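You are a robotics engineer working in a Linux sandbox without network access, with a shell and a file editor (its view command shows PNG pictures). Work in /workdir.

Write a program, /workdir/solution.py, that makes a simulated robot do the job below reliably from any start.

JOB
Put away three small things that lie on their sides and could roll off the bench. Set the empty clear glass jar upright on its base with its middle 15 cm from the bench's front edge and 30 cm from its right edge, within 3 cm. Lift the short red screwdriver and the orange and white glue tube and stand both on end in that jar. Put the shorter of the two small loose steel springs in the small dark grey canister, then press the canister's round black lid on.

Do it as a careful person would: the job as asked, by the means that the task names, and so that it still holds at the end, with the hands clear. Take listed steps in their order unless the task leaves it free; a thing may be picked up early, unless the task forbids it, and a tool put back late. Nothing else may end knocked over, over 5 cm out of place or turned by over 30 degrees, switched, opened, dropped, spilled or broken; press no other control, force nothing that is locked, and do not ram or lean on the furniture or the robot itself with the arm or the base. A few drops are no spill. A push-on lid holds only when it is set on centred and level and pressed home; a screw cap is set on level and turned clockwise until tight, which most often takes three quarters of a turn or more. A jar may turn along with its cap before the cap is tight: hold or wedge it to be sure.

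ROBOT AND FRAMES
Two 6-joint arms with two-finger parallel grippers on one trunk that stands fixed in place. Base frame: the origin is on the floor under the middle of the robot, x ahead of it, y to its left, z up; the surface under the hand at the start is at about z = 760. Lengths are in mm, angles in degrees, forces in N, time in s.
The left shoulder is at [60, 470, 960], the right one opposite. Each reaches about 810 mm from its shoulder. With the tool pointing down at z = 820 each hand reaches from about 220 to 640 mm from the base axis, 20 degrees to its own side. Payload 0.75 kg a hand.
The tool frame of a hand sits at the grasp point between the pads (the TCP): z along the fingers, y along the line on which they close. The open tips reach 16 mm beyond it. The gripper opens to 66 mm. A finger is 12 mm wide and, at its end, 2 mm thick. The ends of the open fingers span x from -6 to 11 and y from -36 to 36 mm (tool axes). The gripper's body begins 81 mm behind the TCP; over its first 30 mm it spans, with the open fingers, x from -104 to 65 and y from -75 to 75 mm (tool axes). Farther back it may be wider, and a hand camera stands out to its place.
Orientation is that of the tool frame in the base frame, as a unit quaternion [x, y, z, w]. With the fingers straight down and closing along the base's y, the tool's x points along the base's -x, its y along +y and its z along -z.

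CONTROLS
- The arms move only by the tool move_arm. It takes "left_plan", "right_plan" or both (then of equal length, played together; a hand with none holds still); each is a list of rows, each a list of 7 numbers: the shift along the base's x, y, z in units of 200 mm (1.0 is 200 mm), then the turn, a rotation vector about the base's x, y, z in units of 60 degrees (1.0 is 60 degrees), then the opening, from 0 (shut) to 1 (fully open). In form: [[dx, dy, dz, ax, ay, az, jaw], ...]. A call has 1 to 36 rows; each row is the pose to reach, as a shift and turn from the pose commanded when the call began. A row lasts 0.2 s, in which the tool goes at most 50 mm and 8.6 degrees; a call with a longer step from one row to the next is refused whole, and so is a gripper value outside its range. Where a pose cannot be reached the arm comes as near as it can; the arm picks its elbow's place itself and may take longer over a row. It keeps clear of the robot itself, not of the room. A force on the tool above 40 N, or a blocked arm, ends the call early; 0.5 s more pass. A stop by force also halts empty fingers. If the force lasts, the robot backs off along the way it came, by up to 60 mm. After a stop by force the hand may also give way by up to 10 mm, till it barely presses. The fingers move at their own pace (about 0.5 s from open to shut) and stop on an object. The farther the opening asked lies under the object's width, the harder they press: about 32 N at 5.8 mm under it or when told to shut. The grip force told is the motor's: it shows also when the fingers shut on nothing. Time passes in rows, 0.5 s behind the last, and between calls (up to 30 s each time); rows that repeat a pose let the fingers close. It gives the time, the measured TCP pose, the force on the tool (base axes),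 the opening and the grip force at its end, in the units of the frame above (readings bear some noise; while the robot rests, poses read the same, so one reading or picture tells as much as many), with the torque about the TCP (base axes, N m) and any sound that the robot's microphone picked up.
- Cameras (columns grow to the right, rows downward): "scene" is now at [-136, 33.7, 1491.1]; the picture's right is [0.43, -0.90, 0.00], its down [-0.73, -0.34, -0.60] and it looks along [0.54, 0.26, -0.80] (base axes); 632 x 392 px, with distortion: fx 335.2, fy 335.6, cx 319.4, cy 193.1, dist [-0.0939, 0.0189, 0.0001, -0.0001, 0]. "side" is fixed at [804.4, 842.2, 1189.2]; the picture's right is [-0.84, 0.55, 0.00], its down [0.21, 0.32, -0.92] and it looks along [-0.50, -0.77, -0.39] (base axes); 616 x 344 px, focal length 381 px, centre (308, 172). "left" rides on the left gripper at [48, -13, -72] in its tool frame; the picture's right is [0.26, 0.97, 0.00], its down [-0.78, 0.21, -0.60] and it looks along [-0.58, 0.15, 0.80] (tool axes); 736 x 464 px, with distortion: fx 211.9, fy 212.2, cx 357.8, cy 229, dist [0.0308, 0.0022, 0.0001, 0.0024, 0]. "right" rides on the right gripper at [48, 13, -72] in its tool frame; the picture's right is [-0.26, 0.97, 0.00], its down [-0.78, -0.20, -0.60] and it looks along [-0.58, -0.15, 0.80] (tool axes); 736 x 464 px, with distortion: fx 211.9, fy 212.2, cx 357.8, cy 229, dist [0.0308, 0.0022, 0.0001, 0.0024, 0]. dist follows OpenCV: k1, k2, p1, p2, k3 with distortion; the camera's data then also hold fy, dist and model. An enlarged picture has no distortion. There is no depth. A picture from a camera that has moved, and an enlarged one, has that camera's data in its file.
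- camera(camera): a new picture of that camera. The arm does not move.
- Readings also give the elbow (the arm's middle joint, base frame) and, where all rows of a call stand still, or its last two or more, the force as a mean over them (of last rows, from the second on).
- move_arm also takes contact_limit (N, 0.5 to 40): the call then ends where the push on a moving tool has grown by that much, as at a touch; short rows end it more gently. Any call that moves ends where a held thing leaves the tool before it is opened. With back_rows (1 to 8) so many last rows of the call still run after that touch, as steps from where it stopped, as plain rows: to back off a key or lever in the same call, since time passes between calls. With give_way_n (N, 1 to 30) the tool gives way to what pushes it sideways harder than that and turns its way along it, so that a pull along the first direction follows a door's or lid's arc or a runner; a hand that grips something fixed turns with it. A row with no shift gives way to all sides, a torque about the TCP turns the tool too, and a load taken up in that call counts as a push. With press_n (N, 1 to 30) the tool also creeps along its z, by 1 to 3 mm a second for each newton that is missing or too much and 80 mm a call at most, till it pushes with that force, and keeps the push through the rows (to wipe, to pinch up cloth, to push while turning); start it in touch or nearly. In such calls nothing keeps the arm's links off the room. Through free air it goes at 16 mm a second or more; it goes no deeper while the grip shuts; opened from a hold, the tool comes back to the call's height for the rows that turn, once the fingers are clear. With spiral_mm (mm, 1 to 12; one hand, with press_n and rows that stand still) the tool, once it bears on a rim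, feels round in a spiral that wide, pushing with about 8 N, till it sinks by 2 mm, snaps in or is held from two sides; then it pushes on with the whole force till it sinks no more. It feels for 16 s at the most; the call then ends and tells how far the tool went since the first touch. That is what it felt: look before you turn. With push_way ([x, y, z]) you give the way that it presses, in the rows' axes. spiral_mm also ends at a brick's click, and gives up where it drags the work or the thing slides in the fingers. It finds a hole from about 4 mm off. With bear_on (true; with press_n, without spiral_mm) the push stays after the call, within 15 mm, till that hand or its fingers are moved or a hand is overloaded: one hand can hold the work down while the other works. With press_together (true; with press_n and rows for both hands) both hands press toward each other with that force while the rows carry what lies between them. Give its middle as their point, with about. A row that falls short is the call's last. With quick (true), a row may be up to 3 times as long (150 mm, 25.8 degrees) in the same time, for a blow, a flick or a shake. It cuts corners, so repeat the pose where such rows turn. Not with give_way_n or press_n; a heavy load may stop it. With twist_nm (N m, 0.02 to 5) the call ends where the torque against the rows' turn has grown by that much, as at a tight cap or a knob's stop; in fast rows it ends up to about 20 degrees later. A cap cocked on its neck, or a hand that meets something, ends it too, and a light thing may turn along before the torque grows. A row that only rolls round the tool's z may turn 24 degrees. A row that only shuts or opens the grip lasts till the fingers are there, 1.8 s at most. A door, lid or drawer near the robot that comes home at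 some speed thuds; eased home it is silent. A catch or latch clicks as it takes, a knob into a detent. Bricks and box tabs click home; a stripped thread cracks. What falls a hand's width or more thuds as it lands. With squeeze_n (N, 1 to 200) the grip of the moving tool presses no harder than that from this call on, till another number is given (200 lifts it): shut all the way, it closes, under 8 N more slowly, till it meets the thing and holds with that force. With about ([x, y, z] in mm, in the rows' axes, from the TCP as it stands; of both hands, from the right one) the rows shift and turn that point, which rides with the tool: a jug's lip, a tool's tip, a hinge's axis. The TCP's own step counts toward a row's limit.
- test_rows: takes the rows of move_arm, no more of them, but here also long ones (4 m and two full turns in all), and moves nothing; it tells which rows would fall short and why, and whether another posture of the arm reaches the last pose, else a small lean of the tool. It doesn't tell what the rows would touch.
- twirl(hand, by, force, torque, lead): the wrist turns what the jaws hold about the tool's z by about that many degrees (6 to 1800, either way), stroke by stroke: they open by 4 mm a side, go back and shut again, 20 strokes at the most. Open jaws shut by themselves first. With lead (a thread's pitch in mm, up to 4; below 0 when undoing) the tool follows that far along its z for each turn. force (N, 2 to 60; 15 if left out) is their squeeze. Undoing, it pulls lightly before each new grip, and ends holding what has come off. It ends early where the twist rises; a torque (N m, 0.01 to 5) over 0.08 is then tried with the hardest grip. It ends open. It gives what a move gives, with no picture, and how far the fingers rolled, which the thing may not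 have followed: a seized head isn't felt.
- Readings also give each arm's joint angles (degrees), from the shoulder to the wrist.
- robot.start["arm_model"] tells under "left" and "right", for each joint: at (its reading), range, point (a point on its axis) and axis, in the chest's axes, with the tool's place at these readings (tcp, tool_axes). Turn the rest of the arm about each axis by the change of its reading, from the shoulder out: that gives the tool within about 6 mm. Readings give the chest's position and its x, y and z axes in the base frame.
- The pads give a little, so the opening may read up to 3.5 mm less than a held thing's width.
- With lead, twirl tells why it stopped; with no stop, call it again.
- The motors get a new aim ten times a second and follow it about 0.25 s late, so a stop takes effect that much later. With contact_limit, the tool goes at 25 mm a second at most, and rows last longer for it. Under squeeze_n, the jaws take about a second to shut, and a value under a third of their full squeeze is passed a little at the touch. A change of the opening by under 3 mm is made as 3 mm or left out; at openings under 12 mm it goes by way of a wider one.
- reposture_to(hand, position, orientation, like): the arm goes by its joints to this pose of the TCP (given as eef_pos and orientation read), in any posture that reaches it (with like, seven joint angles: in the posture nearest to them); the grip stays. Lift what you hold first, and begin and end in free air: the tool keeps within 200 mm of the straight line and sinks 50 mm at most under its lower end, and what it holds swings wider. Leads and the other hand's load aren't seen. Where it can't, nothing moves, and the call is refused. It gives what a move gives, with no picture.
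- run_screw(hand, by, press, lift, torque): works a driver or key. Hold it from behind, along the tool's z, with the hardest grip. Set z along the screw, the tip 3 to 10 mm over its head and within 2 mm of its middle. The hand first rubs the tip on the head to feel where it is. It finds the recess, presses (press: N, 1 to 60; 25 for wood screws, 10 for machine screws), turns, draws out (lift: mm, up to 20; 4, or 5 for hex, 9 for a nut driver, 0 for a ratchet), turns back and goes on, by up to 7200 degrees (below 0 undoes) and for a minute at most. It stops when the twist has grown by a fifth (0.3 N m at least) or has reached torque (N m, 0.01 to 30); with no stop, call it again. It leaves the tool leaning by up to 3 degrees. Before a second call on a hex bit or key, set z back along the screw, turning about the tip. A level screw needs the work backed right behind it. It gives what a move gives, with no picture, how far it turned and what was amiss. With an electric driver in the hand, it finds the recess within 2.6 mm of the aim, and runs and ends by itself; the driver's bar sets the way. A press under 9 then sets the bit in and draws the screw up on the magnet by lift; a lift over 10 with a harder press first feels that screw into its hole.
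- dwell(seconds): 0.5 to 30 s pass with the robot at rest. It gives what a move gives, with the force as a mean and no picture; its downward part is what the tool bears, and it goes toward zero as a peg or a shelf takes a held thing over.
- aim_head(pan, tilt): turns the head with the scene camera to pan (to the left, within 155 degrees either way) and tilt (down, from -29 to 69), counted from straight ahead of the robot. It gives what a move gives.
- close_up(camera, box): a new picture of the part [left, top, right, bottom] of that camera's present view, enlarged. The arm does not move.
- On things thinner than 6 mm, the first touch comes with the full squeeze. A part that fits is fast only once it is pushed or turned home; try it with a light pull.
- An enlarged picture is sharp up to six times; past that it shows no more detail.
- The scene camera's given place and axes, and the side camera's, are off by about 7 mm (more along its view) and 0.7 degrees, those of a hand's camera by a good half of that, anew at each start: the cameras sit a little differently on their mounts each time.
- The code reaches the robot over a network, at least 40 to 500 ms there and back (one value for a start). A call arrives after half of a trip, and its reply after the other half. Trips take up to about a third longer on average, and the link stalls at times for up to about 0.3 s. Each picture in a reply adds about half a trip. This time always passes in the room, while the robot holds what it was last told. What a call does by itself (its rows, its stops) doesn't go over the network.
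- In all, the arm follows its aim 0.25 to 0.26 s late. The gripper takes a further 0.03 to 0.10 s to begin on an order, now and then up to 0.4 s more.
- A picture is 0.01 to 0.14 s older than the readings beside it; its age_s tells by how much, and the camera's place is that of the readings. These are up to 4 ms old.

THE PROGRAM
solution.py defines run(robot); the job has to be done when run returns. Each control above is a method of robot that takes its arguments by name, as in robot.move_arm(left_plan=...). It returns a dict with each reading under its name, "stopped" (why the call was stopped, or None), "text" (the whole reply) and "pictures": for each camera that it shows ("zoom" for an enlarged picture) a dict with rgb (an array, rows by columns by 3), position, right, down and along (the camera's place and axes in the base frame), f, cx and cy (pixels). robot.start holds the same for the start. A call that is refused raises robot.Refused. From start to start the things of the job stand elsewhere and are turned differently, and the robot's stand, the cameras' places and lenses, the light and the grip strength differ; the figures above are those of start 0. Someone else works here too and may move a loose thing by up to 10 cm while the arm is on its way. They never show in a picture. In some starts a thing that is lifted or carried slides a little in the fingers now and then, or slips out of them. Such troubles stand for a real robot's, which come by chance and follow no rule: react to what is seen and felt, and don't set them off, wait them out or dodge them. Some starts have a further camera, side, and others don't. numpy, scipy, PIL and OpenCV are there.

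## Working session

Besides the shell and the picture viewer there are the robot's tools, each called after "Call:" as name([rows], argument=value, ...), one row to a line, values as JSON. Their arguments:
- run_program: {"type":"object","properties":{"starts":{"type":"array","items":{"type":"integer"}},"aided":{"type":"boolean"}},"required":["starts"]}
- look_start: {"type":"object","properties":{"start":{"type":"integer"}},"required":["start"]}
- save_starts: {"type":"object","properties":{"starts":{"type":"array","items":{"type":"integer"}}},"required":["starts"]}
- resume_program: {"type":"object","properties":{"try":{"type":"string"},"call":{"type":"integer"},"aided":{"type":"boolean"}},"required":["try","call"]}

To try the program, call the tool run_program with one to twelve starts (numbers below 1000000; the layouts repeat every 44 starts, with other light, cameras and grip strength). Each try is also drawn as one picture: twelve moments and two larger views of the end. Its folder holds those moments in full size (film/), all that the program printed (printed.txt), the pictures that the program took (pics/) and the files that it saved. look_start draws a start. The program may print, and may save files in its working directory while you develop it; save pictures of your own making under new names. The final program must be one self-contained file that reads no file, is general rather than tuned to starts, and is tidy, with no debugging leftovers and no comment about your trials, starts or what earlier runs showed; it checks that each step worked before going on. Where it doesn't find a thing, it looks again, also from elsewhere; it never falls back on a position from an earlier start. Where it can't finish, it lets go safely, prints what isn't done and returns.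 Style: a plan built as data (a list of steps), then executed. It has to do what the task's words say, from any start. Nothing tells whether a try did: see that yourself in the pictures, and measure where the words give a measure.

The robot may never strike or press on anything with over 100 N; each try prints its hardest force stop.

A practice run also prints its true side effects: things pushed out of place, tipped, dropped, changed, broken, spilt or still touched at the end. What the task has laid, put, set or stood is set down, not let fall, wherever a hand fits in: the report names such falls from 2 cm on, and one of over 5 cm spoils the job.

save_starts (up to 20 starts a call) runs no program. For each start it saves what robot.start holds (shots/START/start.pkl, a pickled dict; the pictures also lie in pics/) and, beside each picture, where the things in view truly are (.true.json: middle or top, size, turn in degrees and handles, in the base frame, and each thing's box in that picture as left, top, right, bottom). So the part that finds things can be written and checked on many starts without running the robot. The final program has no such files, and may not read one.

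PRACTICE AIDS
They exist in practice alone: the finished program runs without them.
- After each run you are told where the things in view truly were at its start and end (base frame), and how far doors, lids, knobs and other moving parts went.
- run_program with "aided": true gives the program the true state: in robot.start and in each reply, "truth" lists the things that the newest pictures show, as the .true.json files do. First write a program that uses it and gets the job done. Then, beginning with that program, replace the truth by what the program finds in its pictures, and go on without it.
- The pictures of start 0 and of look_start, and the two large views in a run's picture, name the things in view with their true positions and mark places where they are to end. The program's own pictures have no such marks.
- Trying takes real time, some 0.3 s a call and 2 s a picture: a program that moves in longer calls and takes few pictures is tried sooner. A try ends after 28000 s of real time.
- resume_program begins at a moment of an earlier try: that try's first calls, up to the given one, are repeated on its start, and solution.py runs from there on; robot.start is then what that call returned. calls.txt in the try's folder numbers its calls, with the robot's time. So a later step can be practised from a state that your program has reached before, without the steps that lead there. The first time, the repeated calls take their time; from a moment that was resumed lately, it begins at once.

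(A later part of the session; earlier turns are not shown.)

```bash
cd /workdir && cat src/e_bench.py
```

```text
# ---------------------------------------------------------------- the bench

def find_corner(views):
    """Pose of the bench's front right corner; x runs to the back, y to the left."""
    grid = plane_grid((60, 560), (-420, 260), TABLE, 2)
    light = -cv2.GaussianBlur(darkness(top_view(views, grid)[0]), None, 0.8)
    found = []
    for heading in np.arange(-15, 15.1, 0.5):
        turn = rot(UP * np.radians(heading))
        cells = (grid @ turn.T - grid[0, 0]) / 2
        image = ndimage.map_coordinates(light, [cells[..., 1], cells[..., 0]], order=1, mode='nearest')
        front = np.gradient(image, axis=1)[160:280, :160].mean(0)
        column = front.argmax()
        right = np.gradient(image, axis=0)[:200, column + 8:column + 70].mean(1)
        found.append((front.max() + right.max(), min(front.max(), right.max()),
                      pose(turn, turn @ grid[right.argmax(), column])))
    _, weaker, corner = max(found, key=lambda item: item[0])
    if weaker < 0.1:
        raise Trouble("the bench's edges were not found")
    return corner


def taken_or_bare(view):
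    """Per pixel: 0 where hidden, 1 on the bare bench or its green mat, 2 on anything else."""
    r, g, b = np.moveaxis(np.float32(view.rgb), -1, 0)
    low, high = view.rgb.min(-1), view.rgb.max(-1)
    bare = (low > 125) & (low > 0.8 * high) | (g > 1.3 * np.maximum(r, b)) & (g > 70)
    bare = cv2.morphologyEx(np.uint8(bare), cv2.MORPH_OPEN, np.ones((3, 3), np.uint8))
    return np.uint8(view.free > 0) * (2 - bare)


class Bench:
    """The bench's place, and the distance from any point to its walls and the clutter on it."""
    CELL = 5
    DEPTH, WIDTH = 570, 800
    SIDE_WALL = (183, 255)  # how far behind the front edge it begins, and its height

    def __init__(self, views):
        self.corner = find_corner(views)
        self.grid = plane_grid((100, 920), (-400, 720), TABLE, self.CELL)
        self.heights = np.zeros(self.grid.shape[:2])
        marks = [taken_or_bare(view) for view in views]
        for height in range(5, 111, self.CELL):
            bare = taken = 0
            for view, mark in zip(views, marks):
                found = view.sample(mark, self.grid + UP * height, smooth=False)
                behind = self.grid + (self.grid - view.place) * height / (view.place[2] - TABLE - height)
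                bare = bare + (found == 1)
                taken = taken + ((found == 2) & self.holds(behind))
            self.heights[(bare <= 0.06 * taken) & (taken >= 8)] = height + 3
        back, left, _ = np.moveaxis(apply(inverse(self.corner), self.grid), -1, 0)
        begins, height = self.SIDE_WALL
        self.heights[(back > begins) & (left < 2) & (left > -24)] = height
        self.heights[back > self.DEPTH + 15] = height
        self.field = None

    def at(self, back, left, height=0.0):
        return apply(self.corner, [back, left, height])

    def holds(self, points):
        back, left, _ = np.moveaxis(apply(inverse(self.corner), points), -1, 0)
        return (back > 0) & (back < self.DEPTH) & (left > 0) & (left < self.WIDTH)

    def forget(self, point, radius):
        """Take a thing that is tracked by itself out of the clutter."""
        near = np.linalg.norm((self.grid - point)[..., :2], axis=-1) < radius
        self.heights[near & (self.heights < 80)] = 0
        self.field = None

    def distance(self, points):
        if self.field is None:
            empty = np.arange(0.5, 70) * self.CELL > self.heights[..., None]
            self.field = (ndimage.distance_transform_edt(empty) - 0.5) * self.CELL
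        cells = (points - self.grid[0, 0]) / self.CELL - [0, 0, 0.5]
        return ndimage.map_coordinates(self.field, cells.T[[1, 0, 2]], order=1, mode='nearest')
```

```bash
cd /workdir && cat src/f_hands.py
```

```text
# ---------------------------------------------------------------- moving among things

class Unreachable(Trouble):
    """No pose for a step is within reach and clear of obstacles."""


def raised(tool, height):
    return shifted(tool, UP * max(height - tool[2, 3], 0))


def backed(tool, by):
    return shifted(tool, -by * tool[:3, 2])


def angle_between(one, other):
    return np.degrees(np.linalg.norm(difference(one, other)[1]))


def lowest(tool, points):
    return apply(tool, points.reshape(-1, 3))[:, 2].min()


class Load:
    """A held thing: its middle and axis in the tool frame."""

    def __init__(self, thing, tool):
        self.thing = thing
        self.middle, self.axis = apply(inverse(tool), thing.middle), thing.axis @ tool[:3, :3]

    def follow(self, tool):
        self.thing.middle, self.thing.axis = apply(tool, self.middle), tool[:3, :3] @ self.axis

    def points(self):
        local = copy.copy(self.thing)
        local.middle, local.axis = self.middle, self.axis
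        return local.rim_points()

    @property
    def held_at(self):
        """How far from the thing's lower end the fingertips are."""
        return (PADS - self.middle) @ self.axis + self.thing.length / 2

    def upright(self, heading, foot, tilt=0.0):
        """The tool pose that has the thing upright, or tilted, with its lower end at a point."""
        rotation = facing(heading, tilt + np.degrees(np.arctan2(-self.axis[0], -self.axis[2])))
        return pose(rotation, foot - rotation @ (self.middle - self.axis * self.thing.length / 2))


class Hands:
    """Moves the hands clear of obstacles and keeps track of the things."""

    def __init__(self, robot):
        self.body = Body(robot)
        self.arms = list(self.body.arms.values())
        self.things = things()
        self.bench = self.views = None

    def other(self, arm):
        return next(one for one in self.arms if one is not arm)

    def holder(self, thing):
        return next((arm for arm in self.arms if arm.load and arm.load.thing is thing), None)

    def free_arms(self):
        return [arm for arm in self.arms if not arm.load]

    def heading(self, arm, point):
        return heading_of(point - arm.points[0])

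    def clearance(self, points, but=None):
        """From each point to the clutter and to the things that rest on the bench."""
        return np.min([self.bench.distance(points)] + [
            thing.distance(points) for thing in self.things.values()
            if thing.known and thing is not but and not self.holder(thing)], 0)

    def distance(self, points):
        return min(self.clearance(points).min(), points[:, 2].min() - TABLE)

    def bare_spots(self, radius):
        """(cost, point) for places on the front part of the bench with that much room round them."""
        places = np.array(list(itertools.product(range(80, 260, 25), range(70, 400, 25))))
        points = np.array([self.bench.at(back, left, 2) for back, left in places])
        return [(max(70 - room, 0) / 4 + max(130 - back, 0) / 10, point - 2 * UP)
                for (back, _), point, room in zip(places, points, self.clearance(points)) if room > radius]

    def room(self, arm, tool, joints):
        """The room round the hand and the forearm; the fingers need less of it, their ends none."""
        roots = fingers(24).reshape(-1, 3)
        elbow, _, wrist = arm.chain(joints)[1][2:5]
        return min(self.distance(apply(tool, np.concatenate(HAND))),
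                   self.distance(apply(tool, roots[roots[:, 2] < -30])) + 8,
                   self.bench.distance(np.linspace(wrist, elbow, 10)).min() - 30)

    def strain(self, arm, tool):
        """How bad a pose is: 0 if it is well within reach and clear of obstacles."""
        joints = arm.posture(tool)
        if joints is None:
            return np.inf
        return (max(32 - arm.room(joints), 0) ** 2 / 10
                + max(20 - self.room(arm, tool, joints), 0) ** 2 / 5)

    def easiest(self, options, what, limit=90):
        """Of options (cost, [(arm, pose), ...], choice), the choice with least cost and strain."""
        best, least = None, limit
        for cost, poses, choice in sorted(options, key=lambda option: option[0]):
            for arm, tool in poses:
                cost += self.strain(arm, tool) if cost < least else 0
            if cost < least:
                best, least = choice, cost
                seen = poses  #dev
        self.note(what, 'cost', round(least, 1), best is not None and [(a.name, self.angles(t), round(a.room(a.posture(t))), round(self.room(a, t, a.posture(t)))) for a, t in seen])  #dev
        if best is None:
            raise Unreachable(f'no hand can {what}')
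        return best

    # ---- moving

    def check_load(self, arm):
        if arm.load:
            thing = arm.load.thing
            arm.load.follow(arm.pose)
            if arm.gap < 1.5:
                self.note('LOST', thing.name, arm.gap, arm.pose[:3, 3], self.true(thing))  #dev
                arm.load, thing.known = None, False
                raise Trouble(f'the {thing.name} slipped out of the fingers')

    def move(self, arm, *targets, **options):
        """Move through free air."""
        stopped = self.body.go(arm, *targets, **options)
        if stopped:
            self.note('STOPPED', stopped)  #dev
            self.body.call('dwell', seconds=1.5)
        self.check_load(arm)
        if stopped:
            raise Trouble(f'the {arm.name} hand was {stopped}')

    def settle(self, arm, target, within=1.0):
        """Move to a pose and correct until the fingertips are there."""
        bias, misses = arm.bias.copy(), []
        for count in range(8):
            self.move(arm, target, stride=20)
            misses.append(apply(target, PADS) - apply(arm.pose, PADS))
            if np.linalg.norm(misses[-1]) < within + 0.1 * count:
                break
            if count > 1 and (misses[-3:] @ unit(misses[-1])).min() > 3.5:
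                arm.bias = bias
                raise Trouble(f'something is in the way of the {arm.name} hand')
        self.note('  settle', count + 1, round(np.linalg.norm(misses[-1]), 1))  #dev

    def travel(self, arm, target):
        """Go to a pose over whatever stands in the way."""
        hanging = np.r_[fingers(arm.gap)[:, 0], arm.load.points() if arm.load else [PADS]]
        ways = []
        for height in (0, 880, 930, 990, 1060):
            way = [raised(arm.pose, height), raised(target, height), target]
            try:
                path = self.body.route(arm, way, 15)
            except Trouble:
                continue
            tools = [(arm.correction(joints) @ told, joints) for told, joints in path]
            rooms = [min(self.room(arm, tool, joints), self.distance(apply(tool, hanging)))
                     for tool, joints in tools]
            shortfall = min(30, rooms[0], rooms[-1]) - min(rooms)
            ways.append((max(shortfall, 3), height, way, min(rooms)))
            if shortfall <= 3:
                break
        if not ways or min(ways)[3] < 2:
            raise Unreachable(f'the {arm.name} hand has no free way')
        way = min(ways)[2]
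        self.move(arm, *[tool for tool, last in zip(way, [arm.pose] + way)
                         if np.abs(tool - last).max() > 0.01] or [target])

    def park(self, arm):
        if np.linalg.norm(arm.pose[:3, 3] - PARK[arm.name][:3, 3]) > 60:
            self.travel(arm, PARK[arm.name])

    def bring(self, arm, target):
        """Send the other hand out of the way and go to a pose."""
        self.park(self.other(arm))
        self.travel(arm, target)

    def rise(self, arm, height, stride=15):
        """Go straight up by a height, or by as much of it as the arm reaches."""
        for share in (1, 0.75, 0.5, 0.25):
            target = shifted(arm.pose, UP * height * share)
            if arm.posture(target) is not None:
                return self.move(arm, target, stride=stride)

    def touch_down(self, arm, tool, beyond):
        """Lower the hand a little beyond a pose; returns how far over that pose it came to rest."""
        self.body.go(arm, shifted(tool, -UP * beyond), stride=5, free=False)
        self.check_load(arm)
        self.note('down', difference(arm.pose, tool)[0], arm.force, self.body.reply['stopped'] or '')  #dev
        return arm.pose[2, 3] - tool[2, 3]

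    # ---- looking

    def pictures(self, thing, cameras, radius=None):
        """Enlarged pictures of a thing; whatever else a hand holds may hide it."""
        views = [self.body.zoom(camera, thing.middle, radius or thing.extent + 12) for camera in cameras]
        for view, arm in itertools.product(views, self.arms):
            if arm.load and arm.load.thing is not thing:
                view.hide(arm.load.thing.rim_points(), 2.0)
        return views

    def refit(self, thing, arm, doubt=1.0):
        """Update a resting thing's place from a hand's picture; False if it is not there."""
        views = self.pictures(thing, [arm.name])
        middle, axis, score = fit_resting(thing, views, thing.middle, thing.axis)
        self.note('refit', thing.name, round(score, 2), 'by', middle - thing.middle, 'vs truth', self.off(thing, middle, axis), views, thing, middle, axis)  #dev
        thing.known = score >= thing.sure * doubt
        if thing.known and thing.twin:
            twin = max(fit_resting(thing.twin, views, middle + axis * by, axis)[2] for by in (-8, 8))
            self.note('  twin', round(twin, 2))  #dev
            thing.known = score > twin
        if thing.known:
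            thing.middle, thing.axis = middle, axis
        return thing.known

    def sight(self, arm, thing, tool):
        """The cost of looking at a thing from a pose: it should show whole and from straight above."""
        view = self.body.eye(arm.name, tool)
        for points in [*fingers(arm.gap), *([arm.load.points()] if arm.load else [])]:
            view.hide(apply(tool, points), 3.0)
        hidden = 1 - view.shows(thing.rim_points(), 12).mean()
        return 60 * hidden + 10 * np.linalg.norm(unit(view.place - thing.middle)[:2])

    def look_from_above(self, thing, height=130):
        """Bring a free hand's camera over the place where a thing is thought to be."""
        options = []
        for arm, pitch, turn, ahead, higher in itertools.product(
                self.free_arms(), (-15, 0, 20, 40), (0, -45, 45), (40, 0, -50), (0, 50)):
            heading = self.heading(arm, thing.middle) + turn
            tool = pads_at(facing(heading, pitch),
                           np.r_[thing.middle[:2], TABLE + height + higher] + ahead * flat(heading))
            away = np.linalg.norm(tool[:3, 3] - arm.pose[:3, 3])
            options.append((self.sight(arm, thing, tool) + abs(turn) / 30 + higher / 20 + away / 200,
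                            [(arm, tool)], (arm, tool)))
        arm, tool = self.easiest(options, f'look at the {thing.name}')
        self.bring(arm, tool)
        return arm

    def spot(self, thing, views, near=None):
        """Find a thing on the bench, or near a point; doubtful places are looked at from close by."""
        low, high = self.bench.at(0, 0), self.bench.at(Bench.DEPTH, Bench.WIDTH)
        if near is not None:
            low, high = np.maximum(low, near - 170), np.minimum(high, near + 170)
        thing.known, thing.base, before = False, TABLE, thing.middle
        found = [place for place in search(thing, views, *np.c_[low, high][:2])
                 if self.bench.holds(place[0])]
        self.note('spot', thing.name, [(m[:2].round().tolist(), round(float(s), 2)) for m, _, s in found[:3]], self.true(thing))  #dev
        scores = [score for _, _, score in found] + [0, 0]
        plain = not thing.afar and scores[0] > max(0.4, scores[1] + 0.1)
        for thing.middle, thing.axis, score in found[:8 if thing.afar else 3]:
            with contextlib.suppress(Unreachable):
                if plain or score > 0.2 and self.refit(thing, self.look_from_above(thing), 1.3):
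                    thing.known = True
                    return True
        thing.middle = before
        return False

    def glance(self, thing):
        """Pictures of the bench round the place where a thing last was."""
        point = np.r_[thing.middle[:2], TABLE]
        views = []
        for x, y in ((0, 0), (-90, 0), (0, 90), (70, 0), (0, -90), (-110, -80), (-110, 80)):
            options = [(pitch / 10 + 30 * bool(arm.load) + np.linalg.norm(point - arm.pose[:3, 3]) / 100,
                        [(arm, tool)], (arm, tool))
                       for arm, pitch in itertools.product(self.arms, (0, 20, 40))
                       for tool in [pads_at(facing(self.heading(arm, point), pitch), point + [x, y, 200])]]
            with contextlib.suppress(Unreachable):
                arm, tool = self.easiest(options, 'look round', 70)
                self.bring(arm, tool)
                views.append(self.body.look(arm.name))
                if arm.load:
                    views[-1].hide(arm.load.thing.rim_points(), 2.0)
        return views + [self.body.zoom('scene', point, 170)]

    def locate(self, thing):
        """Find a thing whose place is not known: round where it last was, then on the whole bench."""
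        if thing.known:
            return
        if thing.middle is None:
            self.spot(thing, self.views)
        else:
            self.spot(thing, self.glance(thing), thing.middle)
        if not thing.known:
            for arm in self.arms:
                self.park(arm)
            self.views = survey(self.body)
            if not self.spot(thing, self.views):
                raise Trouble(f'the {thing.name} was not found')

    def home_in(self, thing, choose, heights):
        """Approach a resting thing along the fingers and look at it anew at each height.

        choose() gives the arm and its pose at the thing; the last estimate of both is returned.
        """
        over = lambda tool, height: backed(tool, -height / tool[2, 2])
        for _ in range(4):
            self.locate(thing)
            arm, tool = choose()
            relative, start = inverse(thing.frame) @ tool, thing.middle
            self.bring(arm, over(tool, heights[0]))
            for height in heights:
                if height != heights[0]:
                    self.settle(arm, over(thing.frame @ relative, height), 2.0)
                if not self.refit(thing, arm) or np.linalg.norm(thing.middle - start) > 12:
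                    self.move(arm, over(tool, heights[0]))
                    break
            else:
                return arm, thing.frame @ relative
        raise Trouble(f'the {thing.name} did not stay in sight')

    def bring_over(self, arm, vessel, choose):
        """Bring the load over a vessel, look at both and return the pose that choose() then gives."""
        self.locate(vessel)
        tool = choose()
        for _ in range(5):
            ahead, height = -unit(tool[:3, 0] * [1, 1, 0]), self.headroom(arm, vessel, tool) + 15
            places = [shifted(tool, UP * height + ahead * by) for by in range(-90, 61, 10)]
            self.bring(arm, self.easiest([(self.sight(arm, vessel, place), [(arm, place)], place)
                                          for place in places], f'look at the {vessel.name}', 200))
            self.inspect(arm, arm.name, 'scene')
            there = self.refit(vessel, arm)
            self.locate(vessel)
            last, tool = tool, choose()
            if there and np.linalg.norm(difference(tool, last)[0]) < 14 and angle_between(tool, last) < 16:
                return tool
        raise Trouble(f'the {vessel.name} did not stay in sight')

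    def contents(self, vessel):
        return [thing for thing in self.things.values() if thing.vessel is vessel]

    def headroom(self, arm, vessel, tool):
        """How far over a pose the load is just clear of a vessel and what stands in it."""
        top = max(thing.at(thing.length)[2] for thing in [vessel] + self.contents(vessel))
        return top + 8 - lowest(tool, arm.load.points())

    # ---- holding

    def grip(self, arm, thing, width, force, centred=True):
        """Close the fingers on a thing that is this wide between them."""
        for _ in range(3):
            gap = self.body.jaws(arm, 0, squeeze_n=force)
            if not self.body.reply['stopped']:
                break
        self.note('grip', thing.name, 'gap', gap, 'of', round(width, 1), self.body.reply[arm.name + '_finger_force'], 'force', arm.force)  #dev
        if not max(width - 4.5, width / 4, 1.8) < gap < width + 3:
            self.body.jaws(arm, width + 8)
            raise Trouble(f'the fingers did not close on the {thing.name}')
        arm.load, thing.vessel, thing.base = Load(thing, arm.pose), None, TABLE
        if centred:
            arm.load.middle[1], arm.load.axis = 0, unit(arm.load.axis * [1, 0, 1])

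    def release(self, arm, by):
        arm.load = None
        self.body.jaws(arm, arm.gap + by)

    def inspect(self, arm, *cameras):
        """Find out from enlarged pictures how a held thing lies in the fingers."""
        load, tool, thing = arm.load, arm.pose, arm.load.thing
        views = self.pictures(thing, cameras)
        pivot = load.middle + load.axis * (load.axis @ (PADS - load.middle))
        ways = np.array([load.axis, np.cross([0, 1, 0], load.axis), [0, 1, 0]])

        def place(numbers):
            turns = Rotation.from_rotvec(numbers[:, 3:] * [0, 1, 0])
            middles = pivot + turns.apply(load.middle - pivot + numbers[:, :3] @ ways)
            return apply(tool, middles), turns.apply(load.axis) @ tool[:3, :3].T

        steps, spreads = np.array([1, 0.7, 0.5, 2.5 / thing.length]), np.array([2.5, 1.5, 1.5, 0.07])
        middle, axis, score = fit_closely(thing, views, place, steps, spreads)
        self.note('inspect', thing.name, round(score, 2), ways @ ((middle - thing.middle) @ tool[:3, :3]), round(np.degrees(np.cross(thing.axis, axis) @ tool[:3, 1]), 1), 'gap', arm.gap, 'vs truth', self.off(thing, middle, axis), views, thing, middle, axis)  #dev
        if score >= 0.6 * thing.sure:
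            thing.middle, thing.axis = middle, axis
            arm.load = Load(thing, tool)
```

```bash
cd /workdir && cat src/g_job.py
```

```text
# ---------------------------------------------------------------- the job

JAR_PLACE = (150, 300)  # from the bench's front edge and right edge
FLOOR = 4  # of the jar and of the canister, over the bench
LID_SEAT = 45.3  # height of the closed lid's lower edge over the bench

# How a lying thing goes into a vessel.
Errand = collections.namedtuple('Errand', [
    'thing', 'vessel',
    'picks',    # places along its axis at which it is picked up, to be tried in turn
    'hold',     # the place along its axis at which the second hand takes it
    'force',    # of the grip
    'aside',    # how far from the vessel's middle it is stood
    'depth',    # how far the fingers may go into the vessel
    'opening',  # by how much they open there
    'stiff'])   # the cost of each degree by which the hand leans there


class Job(Hands):
    """The steps of the job, and the tests of whether each is done."""
    reviewed = False

    # ---- bench

    def bench_known(self):
        return self.bench is not None

    def look_over_bench(self):
        for arm in reversed(self.arms):
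            self.body.go(arm, PARK[arm.name])
        self.body.call('aim_head', pan=15, tilt=50)
        self.views = survey(self.body)
        found = calibrate(self.body, self.views)
        self.map_bench()
        touches = [self.feel_bench(arm) for arm in self.arms]
        adjust(self.body, self.views, found, 0.008, [touch for touch in touches if touch])
        self.map_bench()

    def map_bench(self):
        self.bench = Bench(self.views)
        for name in ('jar', 'canister', 'lid', 'screwdriver', 'tube'):
            thing = self.things[name]
            if self.spot(thing, self.views) and not thing.lying:
                self.bench.forget(thing.middle, thing.radius + 18)

    def feel_bench(self, arm):
        """Rest the shut fingers lightly on a bare part of the bench; returns the readings there."""
        options = [(cost + pitch / 5, [(arm, tool)], tool)
                   for (cost, spot), pitch in itertools.product(self.bare_spots(40), (0, 15))
                   for tool in [pads_at(facing(self.heading(arm, spot), pitch), spot)]]
        tool = self.easiest(options, 'touch the bench')
        self.body.jaws(arm, 0)
        self.bring(arm, shifted(tool, UP * 60))
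        self.move(arm, shifted(tool, UP * 9), stride=20)
        self.body.press(arm, 3)
        touch, miss = (arm, arm.joints, arm.told), lowest(arm.pose, fingers(0)) - TABLE
        self.note('touch', arm.name, round(miss, 1), arm.force)  #dev
        self.rise(arm, 70)
        return touch if abs(miss) < 8 else None

    # ---- jar

    def jar_placed(self):
        jar = self.things['jar']
        return (jar.known and not self.holder(jar)
                and np.linalg.norm((jar.middle - self.bench.at(*JAR_PLACE))[:2]) < 20)

    def jar_goal(self):
        """The jar's place, edged away from a canister that stands close by."""
        goal, canister = self.bench.at(*JAR_PLACE, self.things['jar'].length / 2), self.things['canister']
        if canister.known:
            away = (goal - canister.middle) * [1, 1, 0]
            goal = goal + unit(away) * np.clip(90 - np.linalg.norm(away), 0, 10)
        return goal

    def pinch_wall(self, arm, middle, turn, pitch, side):
        """The pose that has one finger inside the jar and one outside."""
        jar, depth, heading = self.things['jar'], 15, self.heading(arm, middle) + turn
        rotation = facing(heading, pitch)
        ahead = flat(heading) * depth / 2 * np.tan(np.radians(pitch))
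        return pads_at(rotation, middle + side * (jar.radius - 1.5) * rotation[:, 1] + ahead
                       + UP * (jar.length / 2 - depth))

    def place_jar(self):
        jar, goal, turns, at_goal = self.things['jar'], self.jar_goal(), (0, -25, 25), None

        def choose():
            nonlocal at_goal
            options = []
            for arm, pitch, side, first, last in itertools.product(
                    self.free_arms(), range(0, 41, 5), (-1, 1), turns, turns):
                start = self.pinch_wall(arm, jar.middle, first, pitch, side)
                end = self.pinch_wall(arm, goal, last, pitch, side)
                options.append((pitch / 5 + abs(first) / 10 + abs(last) / 10 + self.crowding(jar, start, 20),
                                [(arm, start), (arm, end)], (arm, start, end)))
            arm, start, at_goal = self.easiest(options, 'carry the jar')
            self.body.jaws(arm, 20)
            return arm, start

        self.locate(jar)
        if self.jar_placed():
            return
        arm, tool = self.home_in(jar, choose, (75,))
        self.settle(arm, shifted(tool, UP * 28), 2)
        self.settle(arm, tool, 2)
        self.grip(arm, jar, 4, 200, centred=False)
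        self.carry_low(arm, at_goal)
        self.touch_down(arm, at_goal, 1.5)
        self.release(arm, 14)
        self.rise(arm, 30)
        self.move(arm, backed(arm.pose, 60))
        self.refit(jar, arm)
        for thing in self.contents(jar):
            self.look_into(jar, thing, arm)

    def carry_low(self, arm, target):
        """Carry the jar just over the bench, round or if need be over other things."""
        start, rim = arm.pose, arm.load.points()
        aside = unit(np.cross(UP, target[:3, 3] - start[:3, 3]))
        for thing in self.contents(arm.load.thing):
            thing.known = False
        options = []
        for lift, bend in itertools.product((18, 70), (0, -30, 30, -60, 60, -100, 100)):
            way = [start, shifted(blend(start, target, 0.5), aside * bend), target]
            way = [shifted(tool, UP * lift) for tool in way]
            room = min(self.clearance(apply(blend(a, b, share), rim)).min()
                       for a, b in zip(way, way[1:]) for share in np.linspace(0, 1, 12))
            options.append((lift / 5 + abs(bend) / 20 + max(16 - room, 0) ** 2 / 4,
                            [(arm, tool) for tool in way], way))
        way = self.easiest(options, 'find a way for the jar')
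        self.move(arm, way[0], stride=10)
        self.move(arm, *way[1:], stride=20)
        self.settle(arm, shifted(target, UP * 8), 3)

    # ---- picking up and putting down

    def grasps(self, arm, thing, s):
        """Options for taking a lying thing from above, its lower end towards the hand's camera."""
        heading, point = heading_of(thing.axis), thing.at(s)
        ends = fingers(thing.grip_width(s) + 7)[:, :4].reshape(-1, 3) - PADS
        for pitch, roll in itertools.product(range(-35, 36, 5), range(-21, 22, 7)):
            rotation = rot(flat(heading) * np.radians(roll)) @ facing(heading, pitch)
            depth = min((point[2] + (ends @ rotation[2]).min() - TABLE - 0.5) / -rotation[2, 2], 6.0)
            if depth > 1.2:
                tool = pads_at(rotation, point + rotation[:, 2] * depth)
                yield ((pitch - 10) ** 2 / 80 + roll ** 2 / 30 + 3 * max(3.5 - depth, 0) ** 2,
                       [(arm, tool)], (arm, tool))

    def pick_lying(self, arms, thing, errand):
        """Pick a thing up with whichever of these hands finds it easiest; returns that one."""
        s = errand.picks[thing.misses % len(errand.picks)]
        width = thing.grip_width(s)

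        def choose():
            options = [option for arm in arms for option in self.grasps(arm, thing, s)]
            arm, tool = self.easiest(options, f'take the {thing.name}')
            self.body.jaws(arm, 50)
            return arm, tool

        arm, tool = self.home_in(thing, choose, (80, 35))
        self.body.jaws(arm, width + 7)
        self.settle(arm, shifted(tool, UP * (width + 2)), 0.9)
        self.take_from_bench(arm, thing, tool, width, errand.force)
        return arm

    def take_from_bench(self, arm, thing, tool, width, force):
        """Go down to a pose, to a touch if the fingers end near the bench, grip and lift."""
        grazing = lowest(tool, fingers(arm.gap)) < TABLE + 2
        thing.misses += 1
        short = self.touch_down(arm, tool, 2.0 if grazing else 0.0)
        if short > 3.5:
            raise Trouble(f'the fingers did not get down beside the {thing.name}')
        self.grip(arm, thing, width, force)
        thing.misses -= 1
        self.rise(arm, 70)

    def lay_down(self, arm, taker=None):
        """Set the load down as flat as can be on a bare spot, within easy reach of a taker if given."""
        load, thing, options = arm.load, arm.load.thing, []
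        rise = thing.lying[1] if thing.lying else np.pi / 2
        level = np.degrees(rise + np.arctan2(load.axis[2], -load.axis[0]))
        pitches = {level, *np.clip(level, [-40, -20], [40, 20])} if not taker else [level]
        points = np.r_[load.points(), fingers(arm.gap + 5)[:, :4].reshape(-1, 3)]
        for (cost, spot), turn, roll, pitch in itertools.product(
                self.bare_spots(thing.extent + 12), (0, -30, 30, -60, 60),
                (0, -10, 10, -20, 20) if thing.lying else [0], pitches):
            heading = self.heading(taker or arm, spot) + turn
            rotation = rot(flat(heading) * np.radians(roll)) @ facing(heading, pitch)
            tool = pose(rotation, spot - rotation @ load.middle)
            tool = shifted(tool, UP * (TABLE - lowest(tool, points)))
            drop = lowest(tool, load.points()) - TABLE
            poses = [(arm, tool)] + ([(taker, pads_at(facing(heading, 10), spot))] if taker else [])
            options.append((cost + abs(turn) / 15 + abs(roll) / 4 + abs(pitch - level) / 2 + 4 * drop, poses, tool))
        tool = self.easiest(options, f'set the {thing.name} down', 150)
        self.bring(arm, shifted(tool, UP * 70))
        self.settle(arm, shifted(tool, UP * 10), 2)
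        self.touch_down(arm, tool, 0.5)
        self.release(arm, 6)
        self.body.call('dwell', seconds=1.5)
        self.rise(arm, 70, stride=12)
        thing.middle, thing.axis = thing.resting(*thing.middle[:2], np.radians(heading_of(thing.axis)))

    # ---- screwdriver, tube and spring

    def stowed(self, errand):
        return self.things[errand.thing].vessel is self.things[errand.vessel]

    def stow(self, errand):
        """One hand picks the thing up; the other takes its upper end and lowers it into its vessel."""
        thing, vessel = self.things[errand.thing], self.things[errand.vessel]
        if not self.holder(thing):
            self.locate(thing)
        self.locate(vessel)
        arm = self.holder(thing)
        if not arm or arm.load.held_at < (errand.hold + max(errand.picks)) / 2:
            taker, lean = self.choose_taker(thing, vessel, errand)
            giver = self.other(taker)
            if not arm and not self.can_take(giver, thing, errand):
                arm = self.pick_lying(self.arms, thing, errand)
            if arm is taker:
                self.lay_down(taker, giver)
            if not giver.load:
                self.pick_lying([giver], thing, errand)
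            arm = self.hand_over(giver, errand, lean)
        self.lower_into(arm, vessel, errand)

    def can_take(self, arm, thing, errand):
        with contextlib.suppress(Unreachable):
            return bool(self.easiest(self.grasps(arm, thing, errand.picks[0]), f'take the {thing.name}', 40))
        return False

    def choose_taker(self, thing, vessel, errand):
        """The hand that is to lower the thing into its vessel, and its lean there."""
        options, holder = [], self.holder(thing)
        for arm in self.arms:
            direct = holder is self.other(arm) if holder else self.can_take(self.other(arm), thing, errand)
            for (cost, heading, foot), lean in itertools.product(self.ways_in(arm, errand), range(12, 46, 3)):
                tool = pads_at(facing(heading, lean), foot + UP * errand.hold)
                tool = raised(tool, tool[2, 3] + self.too_deep(tool, errand))
                options.append((cost + errand.stiff * (lean - 12) + 20 * (not direct), [(arm, tool)], (arm, lean)))
        return self.easiest(options, f'reach into the {vessel.name}', 200)

    def hand_over(self, giver, errand, lean):
        """Pass the load to the other hand, which takes its upper end at an angle of lean to its axis."""
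        taker, thing = self.other(giver), giver.load.thing
        tilt = np.degrees(np.arccos(giver.load.axis[2]))
        spread = np.clip(180 + lean - tilt, 112, 150)

        def taking(heading):
            slant = np.degrees(np.arctan2(thing.axis @ flat(heading), thing.axis[2]))
            return pads_at(facing(heading + 180, spread + tilt - 180 + slant), thing.at(errand.hold))

        options = []
        for back, left, height, turn, share in itertools.product(
                (140, 110, 170), (210, 250, 180), (150, 175), (0, -15, 15), (0, -6, 6)):
            heading = (-90 if giver.name == 'left' else 90) + turn
            tool = pads_at(facing(heading, spread / 2 + share), self.bench.at(back, left, height))
            giver.load.follow(tool)
            cost = abs(turn) / 8 + abs(share) / 4 + (height - 150 + abs(back - 140) + abs(left - 210)) / 30
            options.append((cost, [(giver, tool), (taker, taking(heading))], (tool, heading)))
        giver.load.follow(giver.pose)
        tool, heading = self.easiest(options, f'pass the {thing.name} on')
        self.body.jaws(taker, thing.width(errand.hold) + 16)
        self.bring(giver, tool)
        self.travel(taker, backed(taking(heading), 45))
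        for distance, within in ((20, 1.5), (0, 1.0)):
            self.inspect(giver, 'left', 'right', 'scene')
            self.settle(taker, backed(taking(heading), distance), within)
        self.grip(taker, thing, thing.width(errand.hold), errand.force)
        self.release(giver, 14)
        self.move(giver, backed(giver.pose, 50), stride=15)
        self.check_load(taker)
        self.inspect(taker, 'left', 'right', 'scene')
        return taker

    def crowding(self, vessel, tool, gap, *points):
        """The cost of coming down to a pose too near what stands in a vessel."""
        sections = fingers(gap).reshape(2, -1, 4, 3)
        edges = np.linspace(sections[:, :3], sections[:, 1:4], 4).reshape(-1, 3)
        points = np.concatenate([apply(tool, edges), *points])
        points = np.concatenate([points + UP * height for height in (0, 12, 25, 40)])
        return sum(2 * max(4 - thing.distance(points).min(), 0) ** 2 for thing in self.contents(vessel))

    def ways_in(self, arm, errand):
        """(cost, heading, foot) for the ways in which a hand may stand a thing in its vessel."""
        thing, vessel = copy.copy(self.things[errand.thing]), self.things[errand.vessel]
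        usual, floor = self.heading(arm, vessel.middle), vessel.at(FLOOR)
        if not self.contents(vessel):
            return [(abs(turn) / 8, usual + turn, floor - flat(usual + turn) * errand.aside)
                    for turn in (0, -15, 15, -30, 30, -50, 50, -75, 75)]
        ways = []
        for side, turn in itertools.product(range(0, 360, 10), (0, -30, 30, -90, 90, 180)):
            foot = floor + flat(side) * errand.aside
            thing.middle, thing.axis = foot + UP * thing.length / 2, UP
            tool = pads_at(facing(side + turn, 12), thing.at(errand.hold))
            gap = thing.width(errand.hold) + errand.opening / 2
            room = min(other.distance(thing.middle[None])[0] for other in self.contents(vessel))
            ways.append((self.crowding(vessel, tool, gap, thing.rim_points()) + abs(turn) / 15 - room / 2 + 9,
                         side + turn, foot))
        return sorted(ways, key=lambda way: way[0])[:40]

    def too_deep(self, tool, errand):
        """By how much the fingers at a pose go deeper into the vessel than they may."""
        vessel = self.things[errand.vessel]
        return max(vessel.at(vessel.length)[2] - errand.depth - lowest(tool, fingers(0)), 0)

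    def lower_into(self, arm, vessel, errand):
        """Lower the load upright into a vessel, let go, and see that it stays there."""
        thing = arm.load.thing

        def choose():
            options = []
            for (cost, heading, foot), tilt in itertools.product(self.ways_in(arm, errand), (0, 5, 10)):
                tool = arm.load.upright(heading, foot, tilt)
                tool = shifted(tool, UP * self.too_deep(tool, errand))
                options.append((cost + 4 * tilt + angle_between(tool, arm.pose) / 30, [(arm, tool)], tool))
            return self.easiest(options, f'reach into the {vessel.name}', 200)

        tool = self.bring_over(arm, vessel, choose)
        if not self.jar_placed():
            raise Trouble('the jar has been moved')
        self.settle(arm, shifted(tool, UP * self.headroom(arm, vessel, tool)), 1.0)
        self.settle(arm, shifted(tool, UP * 10), 1.2)
        if self.touch_down(arm, tool, 0.5) > 8:
            raise Trouble(f'the {thing.name} did not go into the {vessel.name}')
        self.body.zoom(arm.name, vessel.middle, 55)  #dev
        self.note('held', self.true(thing), 'vessel', self.true(vessel))  #dev
        self.release(arm, errand.opening)
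        if thing.length < vessel.length - errand.depth - FLOOR:
            self.body.jaws(arm, 0)
        self.rise(arm, 80, stride=12)
        self.look_into(vessel, thing, arm)
        self.note('after', self.true(thing), 'vessel', self.true(vessel))  #dev
        if not thing.vessel:
            raise Trouble(f'the {thing.name} did not stay in the {vessel.name}')

    def look_into(self, vessel, thing, arm):
        """See whether a thing is in a vessel; in the jar it has to stand or lean on its end."""
        self.body.jaws(arm, 50)
        if vessel is self.things['canister']:
            arm = self.look_from_above(vessel, 90)
            self.refit(vessel, arm)
            self.locate(vessel)
            score = glint(self.pictures(vessel, [arm.name])[0], vessel)
            self.note('glint', round(score, 2))  #dev
            thing.known = score > 0.0
            thing.middle, thing.axis = vessel.at(FLOOR + thing.length / 2), UP
        else:
            views = self.pictures(vessel, [arm.name, 'scene'], 65)
            middle, axis, score = fit_on_end(thing, views, vessel.at(FLOOR), thing.at(0))
            self.note('on end', thing.name, round(score, 2), 'vs truth', self.off(thing, middle, axis), views, thing, middle, axis)  #dev
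            thing.known = score > 0.1 and np.linalg.norm((middle - vessel.middle)[:2]) < vessel.radius
            if thing.known:
                thing.middle, thing.axis = middle, axis
        thing.vessel = vessel if thing.known else None

    # ---- lid

    def lid_on(self):
        return self.things['lid'].vessel is self.things['canister']

    def close_canister(self):
        lid, canister = self.things['lid'], self.things['canister']
        self.locate(canister)
        arm = self.holder(lid) or self.pick_lid()

        def choose():
            tools = [arm.load.upright(self.heading(arm, canister.middle) + turn, canister.at(canister.length))
                     for turn in range(-60, 61, 15)]
            return self.easiest([(angle_between(tool, arm.pose) / 15, [(arm, tool)], tool) for tool in tools],
                                'reach the canister', 200)

        tool = self.bring_over(arm, canister, choose)
        self.settle(arm, shifted(tool, UP * 10), 1.5)
        self.settle(arm, shifted(tool, UP * 3), 0.6)
        self.note('before', self.true(lid), 'vessel', self.true(canister))  #dev
        self.body.sounds = ''
        self.touch_down(arm, tool, 2.0)
        self.body.press(arm, 16, spiral_mm=4)
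        self.note('pressed', self.body.sounds, self.body.reply['stopped'], difference(arm.pose, tool)[0], self.true(lid), 'vessel', self.true(canister))  #dev
        self.check_load(arm)
        if 'snap' not in self.body.sounds:
            raise Trouble('the lid did not snap on')
        canister.middle = np.r_[lid.middle[:2], canister.middle[2]]
        lid.vessel, lid.base = canister, TABLE + LID_SEAT
        self.release(arm, 14)
        self.rise(arm, 60)
        self.note('after', self.true(lid), 'vessel', self.true(canister))  #dev

    def pick_lid(self):
        """Take the lid by its sides with a hand that also reaches the canister; returns that hand."""
        lid, canister = self.things['lid'], self.things['canister']

        def holding(arm, place, turn, pitch):
            heading, lean = self.heading(arm, place) + turn, np.radians(pitch)
            corner = FINGER[0, 1] * (UP * np.sin(lean) + flat(heading) * np.cos(lean) * min(pitch / 25, 1))
            return pads_at(facing(heading, pitch), place + corner + UP * 0.5)

        def choose():
            options = []
            for arm, pitch, first, last in itertools.product(
                    self.arms, range(0, 41, 5), (0, -30, 30, -60, 60), (0, -30, 30)):
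                start, end = holding(arm, lid.at(0), first, pitch), holding(arm, canister.at(LID_SEAT), last, pitch)
                near = self.clearance(apply(start, fingers(50)[:, :12].reshape(-1, 3)), lid).min()
                options.append((pitch / 3 + abs(first) / 10 + abs(last) / 10 + max(8 - near, 0) ** 2 / 2,
                                [(arm, start), (arm, end)], (arm, start)))
            arm, start = self.easiest(options, 'bring the lid to the canister')
            self.body.jaws(arm, 50)
            return arm, start

        arm, tool = self.home_in(lid, choose, (80, 30))
        self.settle(arm, shifted(tool, UP * 10), 0.9)
        self.take_from_bench(arm, lid, tool, 2 * lid.radius, 200)
        return arm

    # ---- the end, and trouble

    def was_reviewed(self):
        return self.reviewed

    def review(self):
        """Look at the result once more; what is amiss then counts as not done."""
        jar, lid = self.things['jar'], self.things['lid']
        if not self.refit(lid, self.look_from_above(lid)):
            lid.vessel, self.things['canister'].known = None, False
        arm = self.look_from_above(jar, 150)
        if self.refit(jar, arm):
            for thing in self.contents(jar):
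                self.look_into(jar, thing, arm)
        self.reviewed = True

    def back_off(self):
        """Bring both hands out into free air; a jar is first set down where it is."""
        jar = self.things['jar']
        for arm in sorted(self.arms, key=lambda arm: arm.load is not None):
            with contextlib.suppress(Trouble):
                if self.holder(jar) is arm:
                    self.touch_down(arm, shifted(arm.pose, -UP * (jar.at(0)[2] - TABLE)), 1.5)
                    self.release(arm, 14)
                if not arm.load and np.linalg.norm(arm.pose[:3, 3] - self.other(arm).pose[:3, 3]) < 120:
                    self.move(arm, backed(arm.pose, 60), stride=15)
                elif arm.pose[2, 3] < TABLE + 170:
                    self.rise(arm, TABLE + 180 - arm.pose[2, 3], stride=12)

    def finish(self):
        """Set down whatever is still held and take the hands away."""
        for arm in self.arms if self.bench else ():
            with contextlib.suppress(Trouble):
                if arm.load:
                    self.lay_down(arm)
                self.park(arm)


SCREWDRIVER = Errand('screwdriver', 'jar', picks=(42, 44, 39), hold=67, force=200,
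                     aside=11.5, depth=25, opening=14, stiff=0.4)
TUBE = Errand('tube', 'jar', picks=(20, 18, 24), hold=47, force=20,
              aside=14, depth=25, opening=6, stiff=1.5)
SPRING = Errand('spring', 'canister', picks=(6, 7, 5), hold=20.5, force=15,
                aside=0, depth=5.5, opening=5.5, stiff=0.8)

Step = collections.namedtuple('Step', 'what action done details')
PLAN = [Step('look over the bench', Job.look_over_bench, Job.bench_known, ()),
        Step('set the jar at its place', Job.place_jar, Job.jar_placed, ()),
        Step('stand the screwdriver in the jar', Job.stow, Job.stowed, (SCREWDRIVER,)),
        Step('stand the glue tube in the jar', Job.stow, Job.stowed, (TUBE,)),
        Step('put the short spring in the canister', Job.stow, Job.stowed, (SPRING,)),
        Step('press the lid on the canister', Job.close_canister, Job.lid_on, ()),
        Step('look over the result', Job.review, Job.was_reviewed, ())]
TRIES = 6


def run(robot):
    """Work on the first step that is not done, until all are or one has had all its tries."""
    job, tries = Job(robot), collections.Counter()
    while True:
        undone = [step for step in PLAN if not step.done(job, *step.details)]
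        if not undone or tries[undone[0].what] == TRIES:
            break
        step, job.reviewed = undone[0], False
        tries[step.what] += 1
        job.note('==', step.what)  #dev
        try:
            step.action(job, *step.details)
        except Trouble as trouble:
            print(f'Could not {step.what} at this try: {trouble}.')
            job.note('TROUBLE', trouble)  #dev
            job.back_off()
    job.finish()
    for step in undone:
        print(f'Not done: {step.what}.')
```

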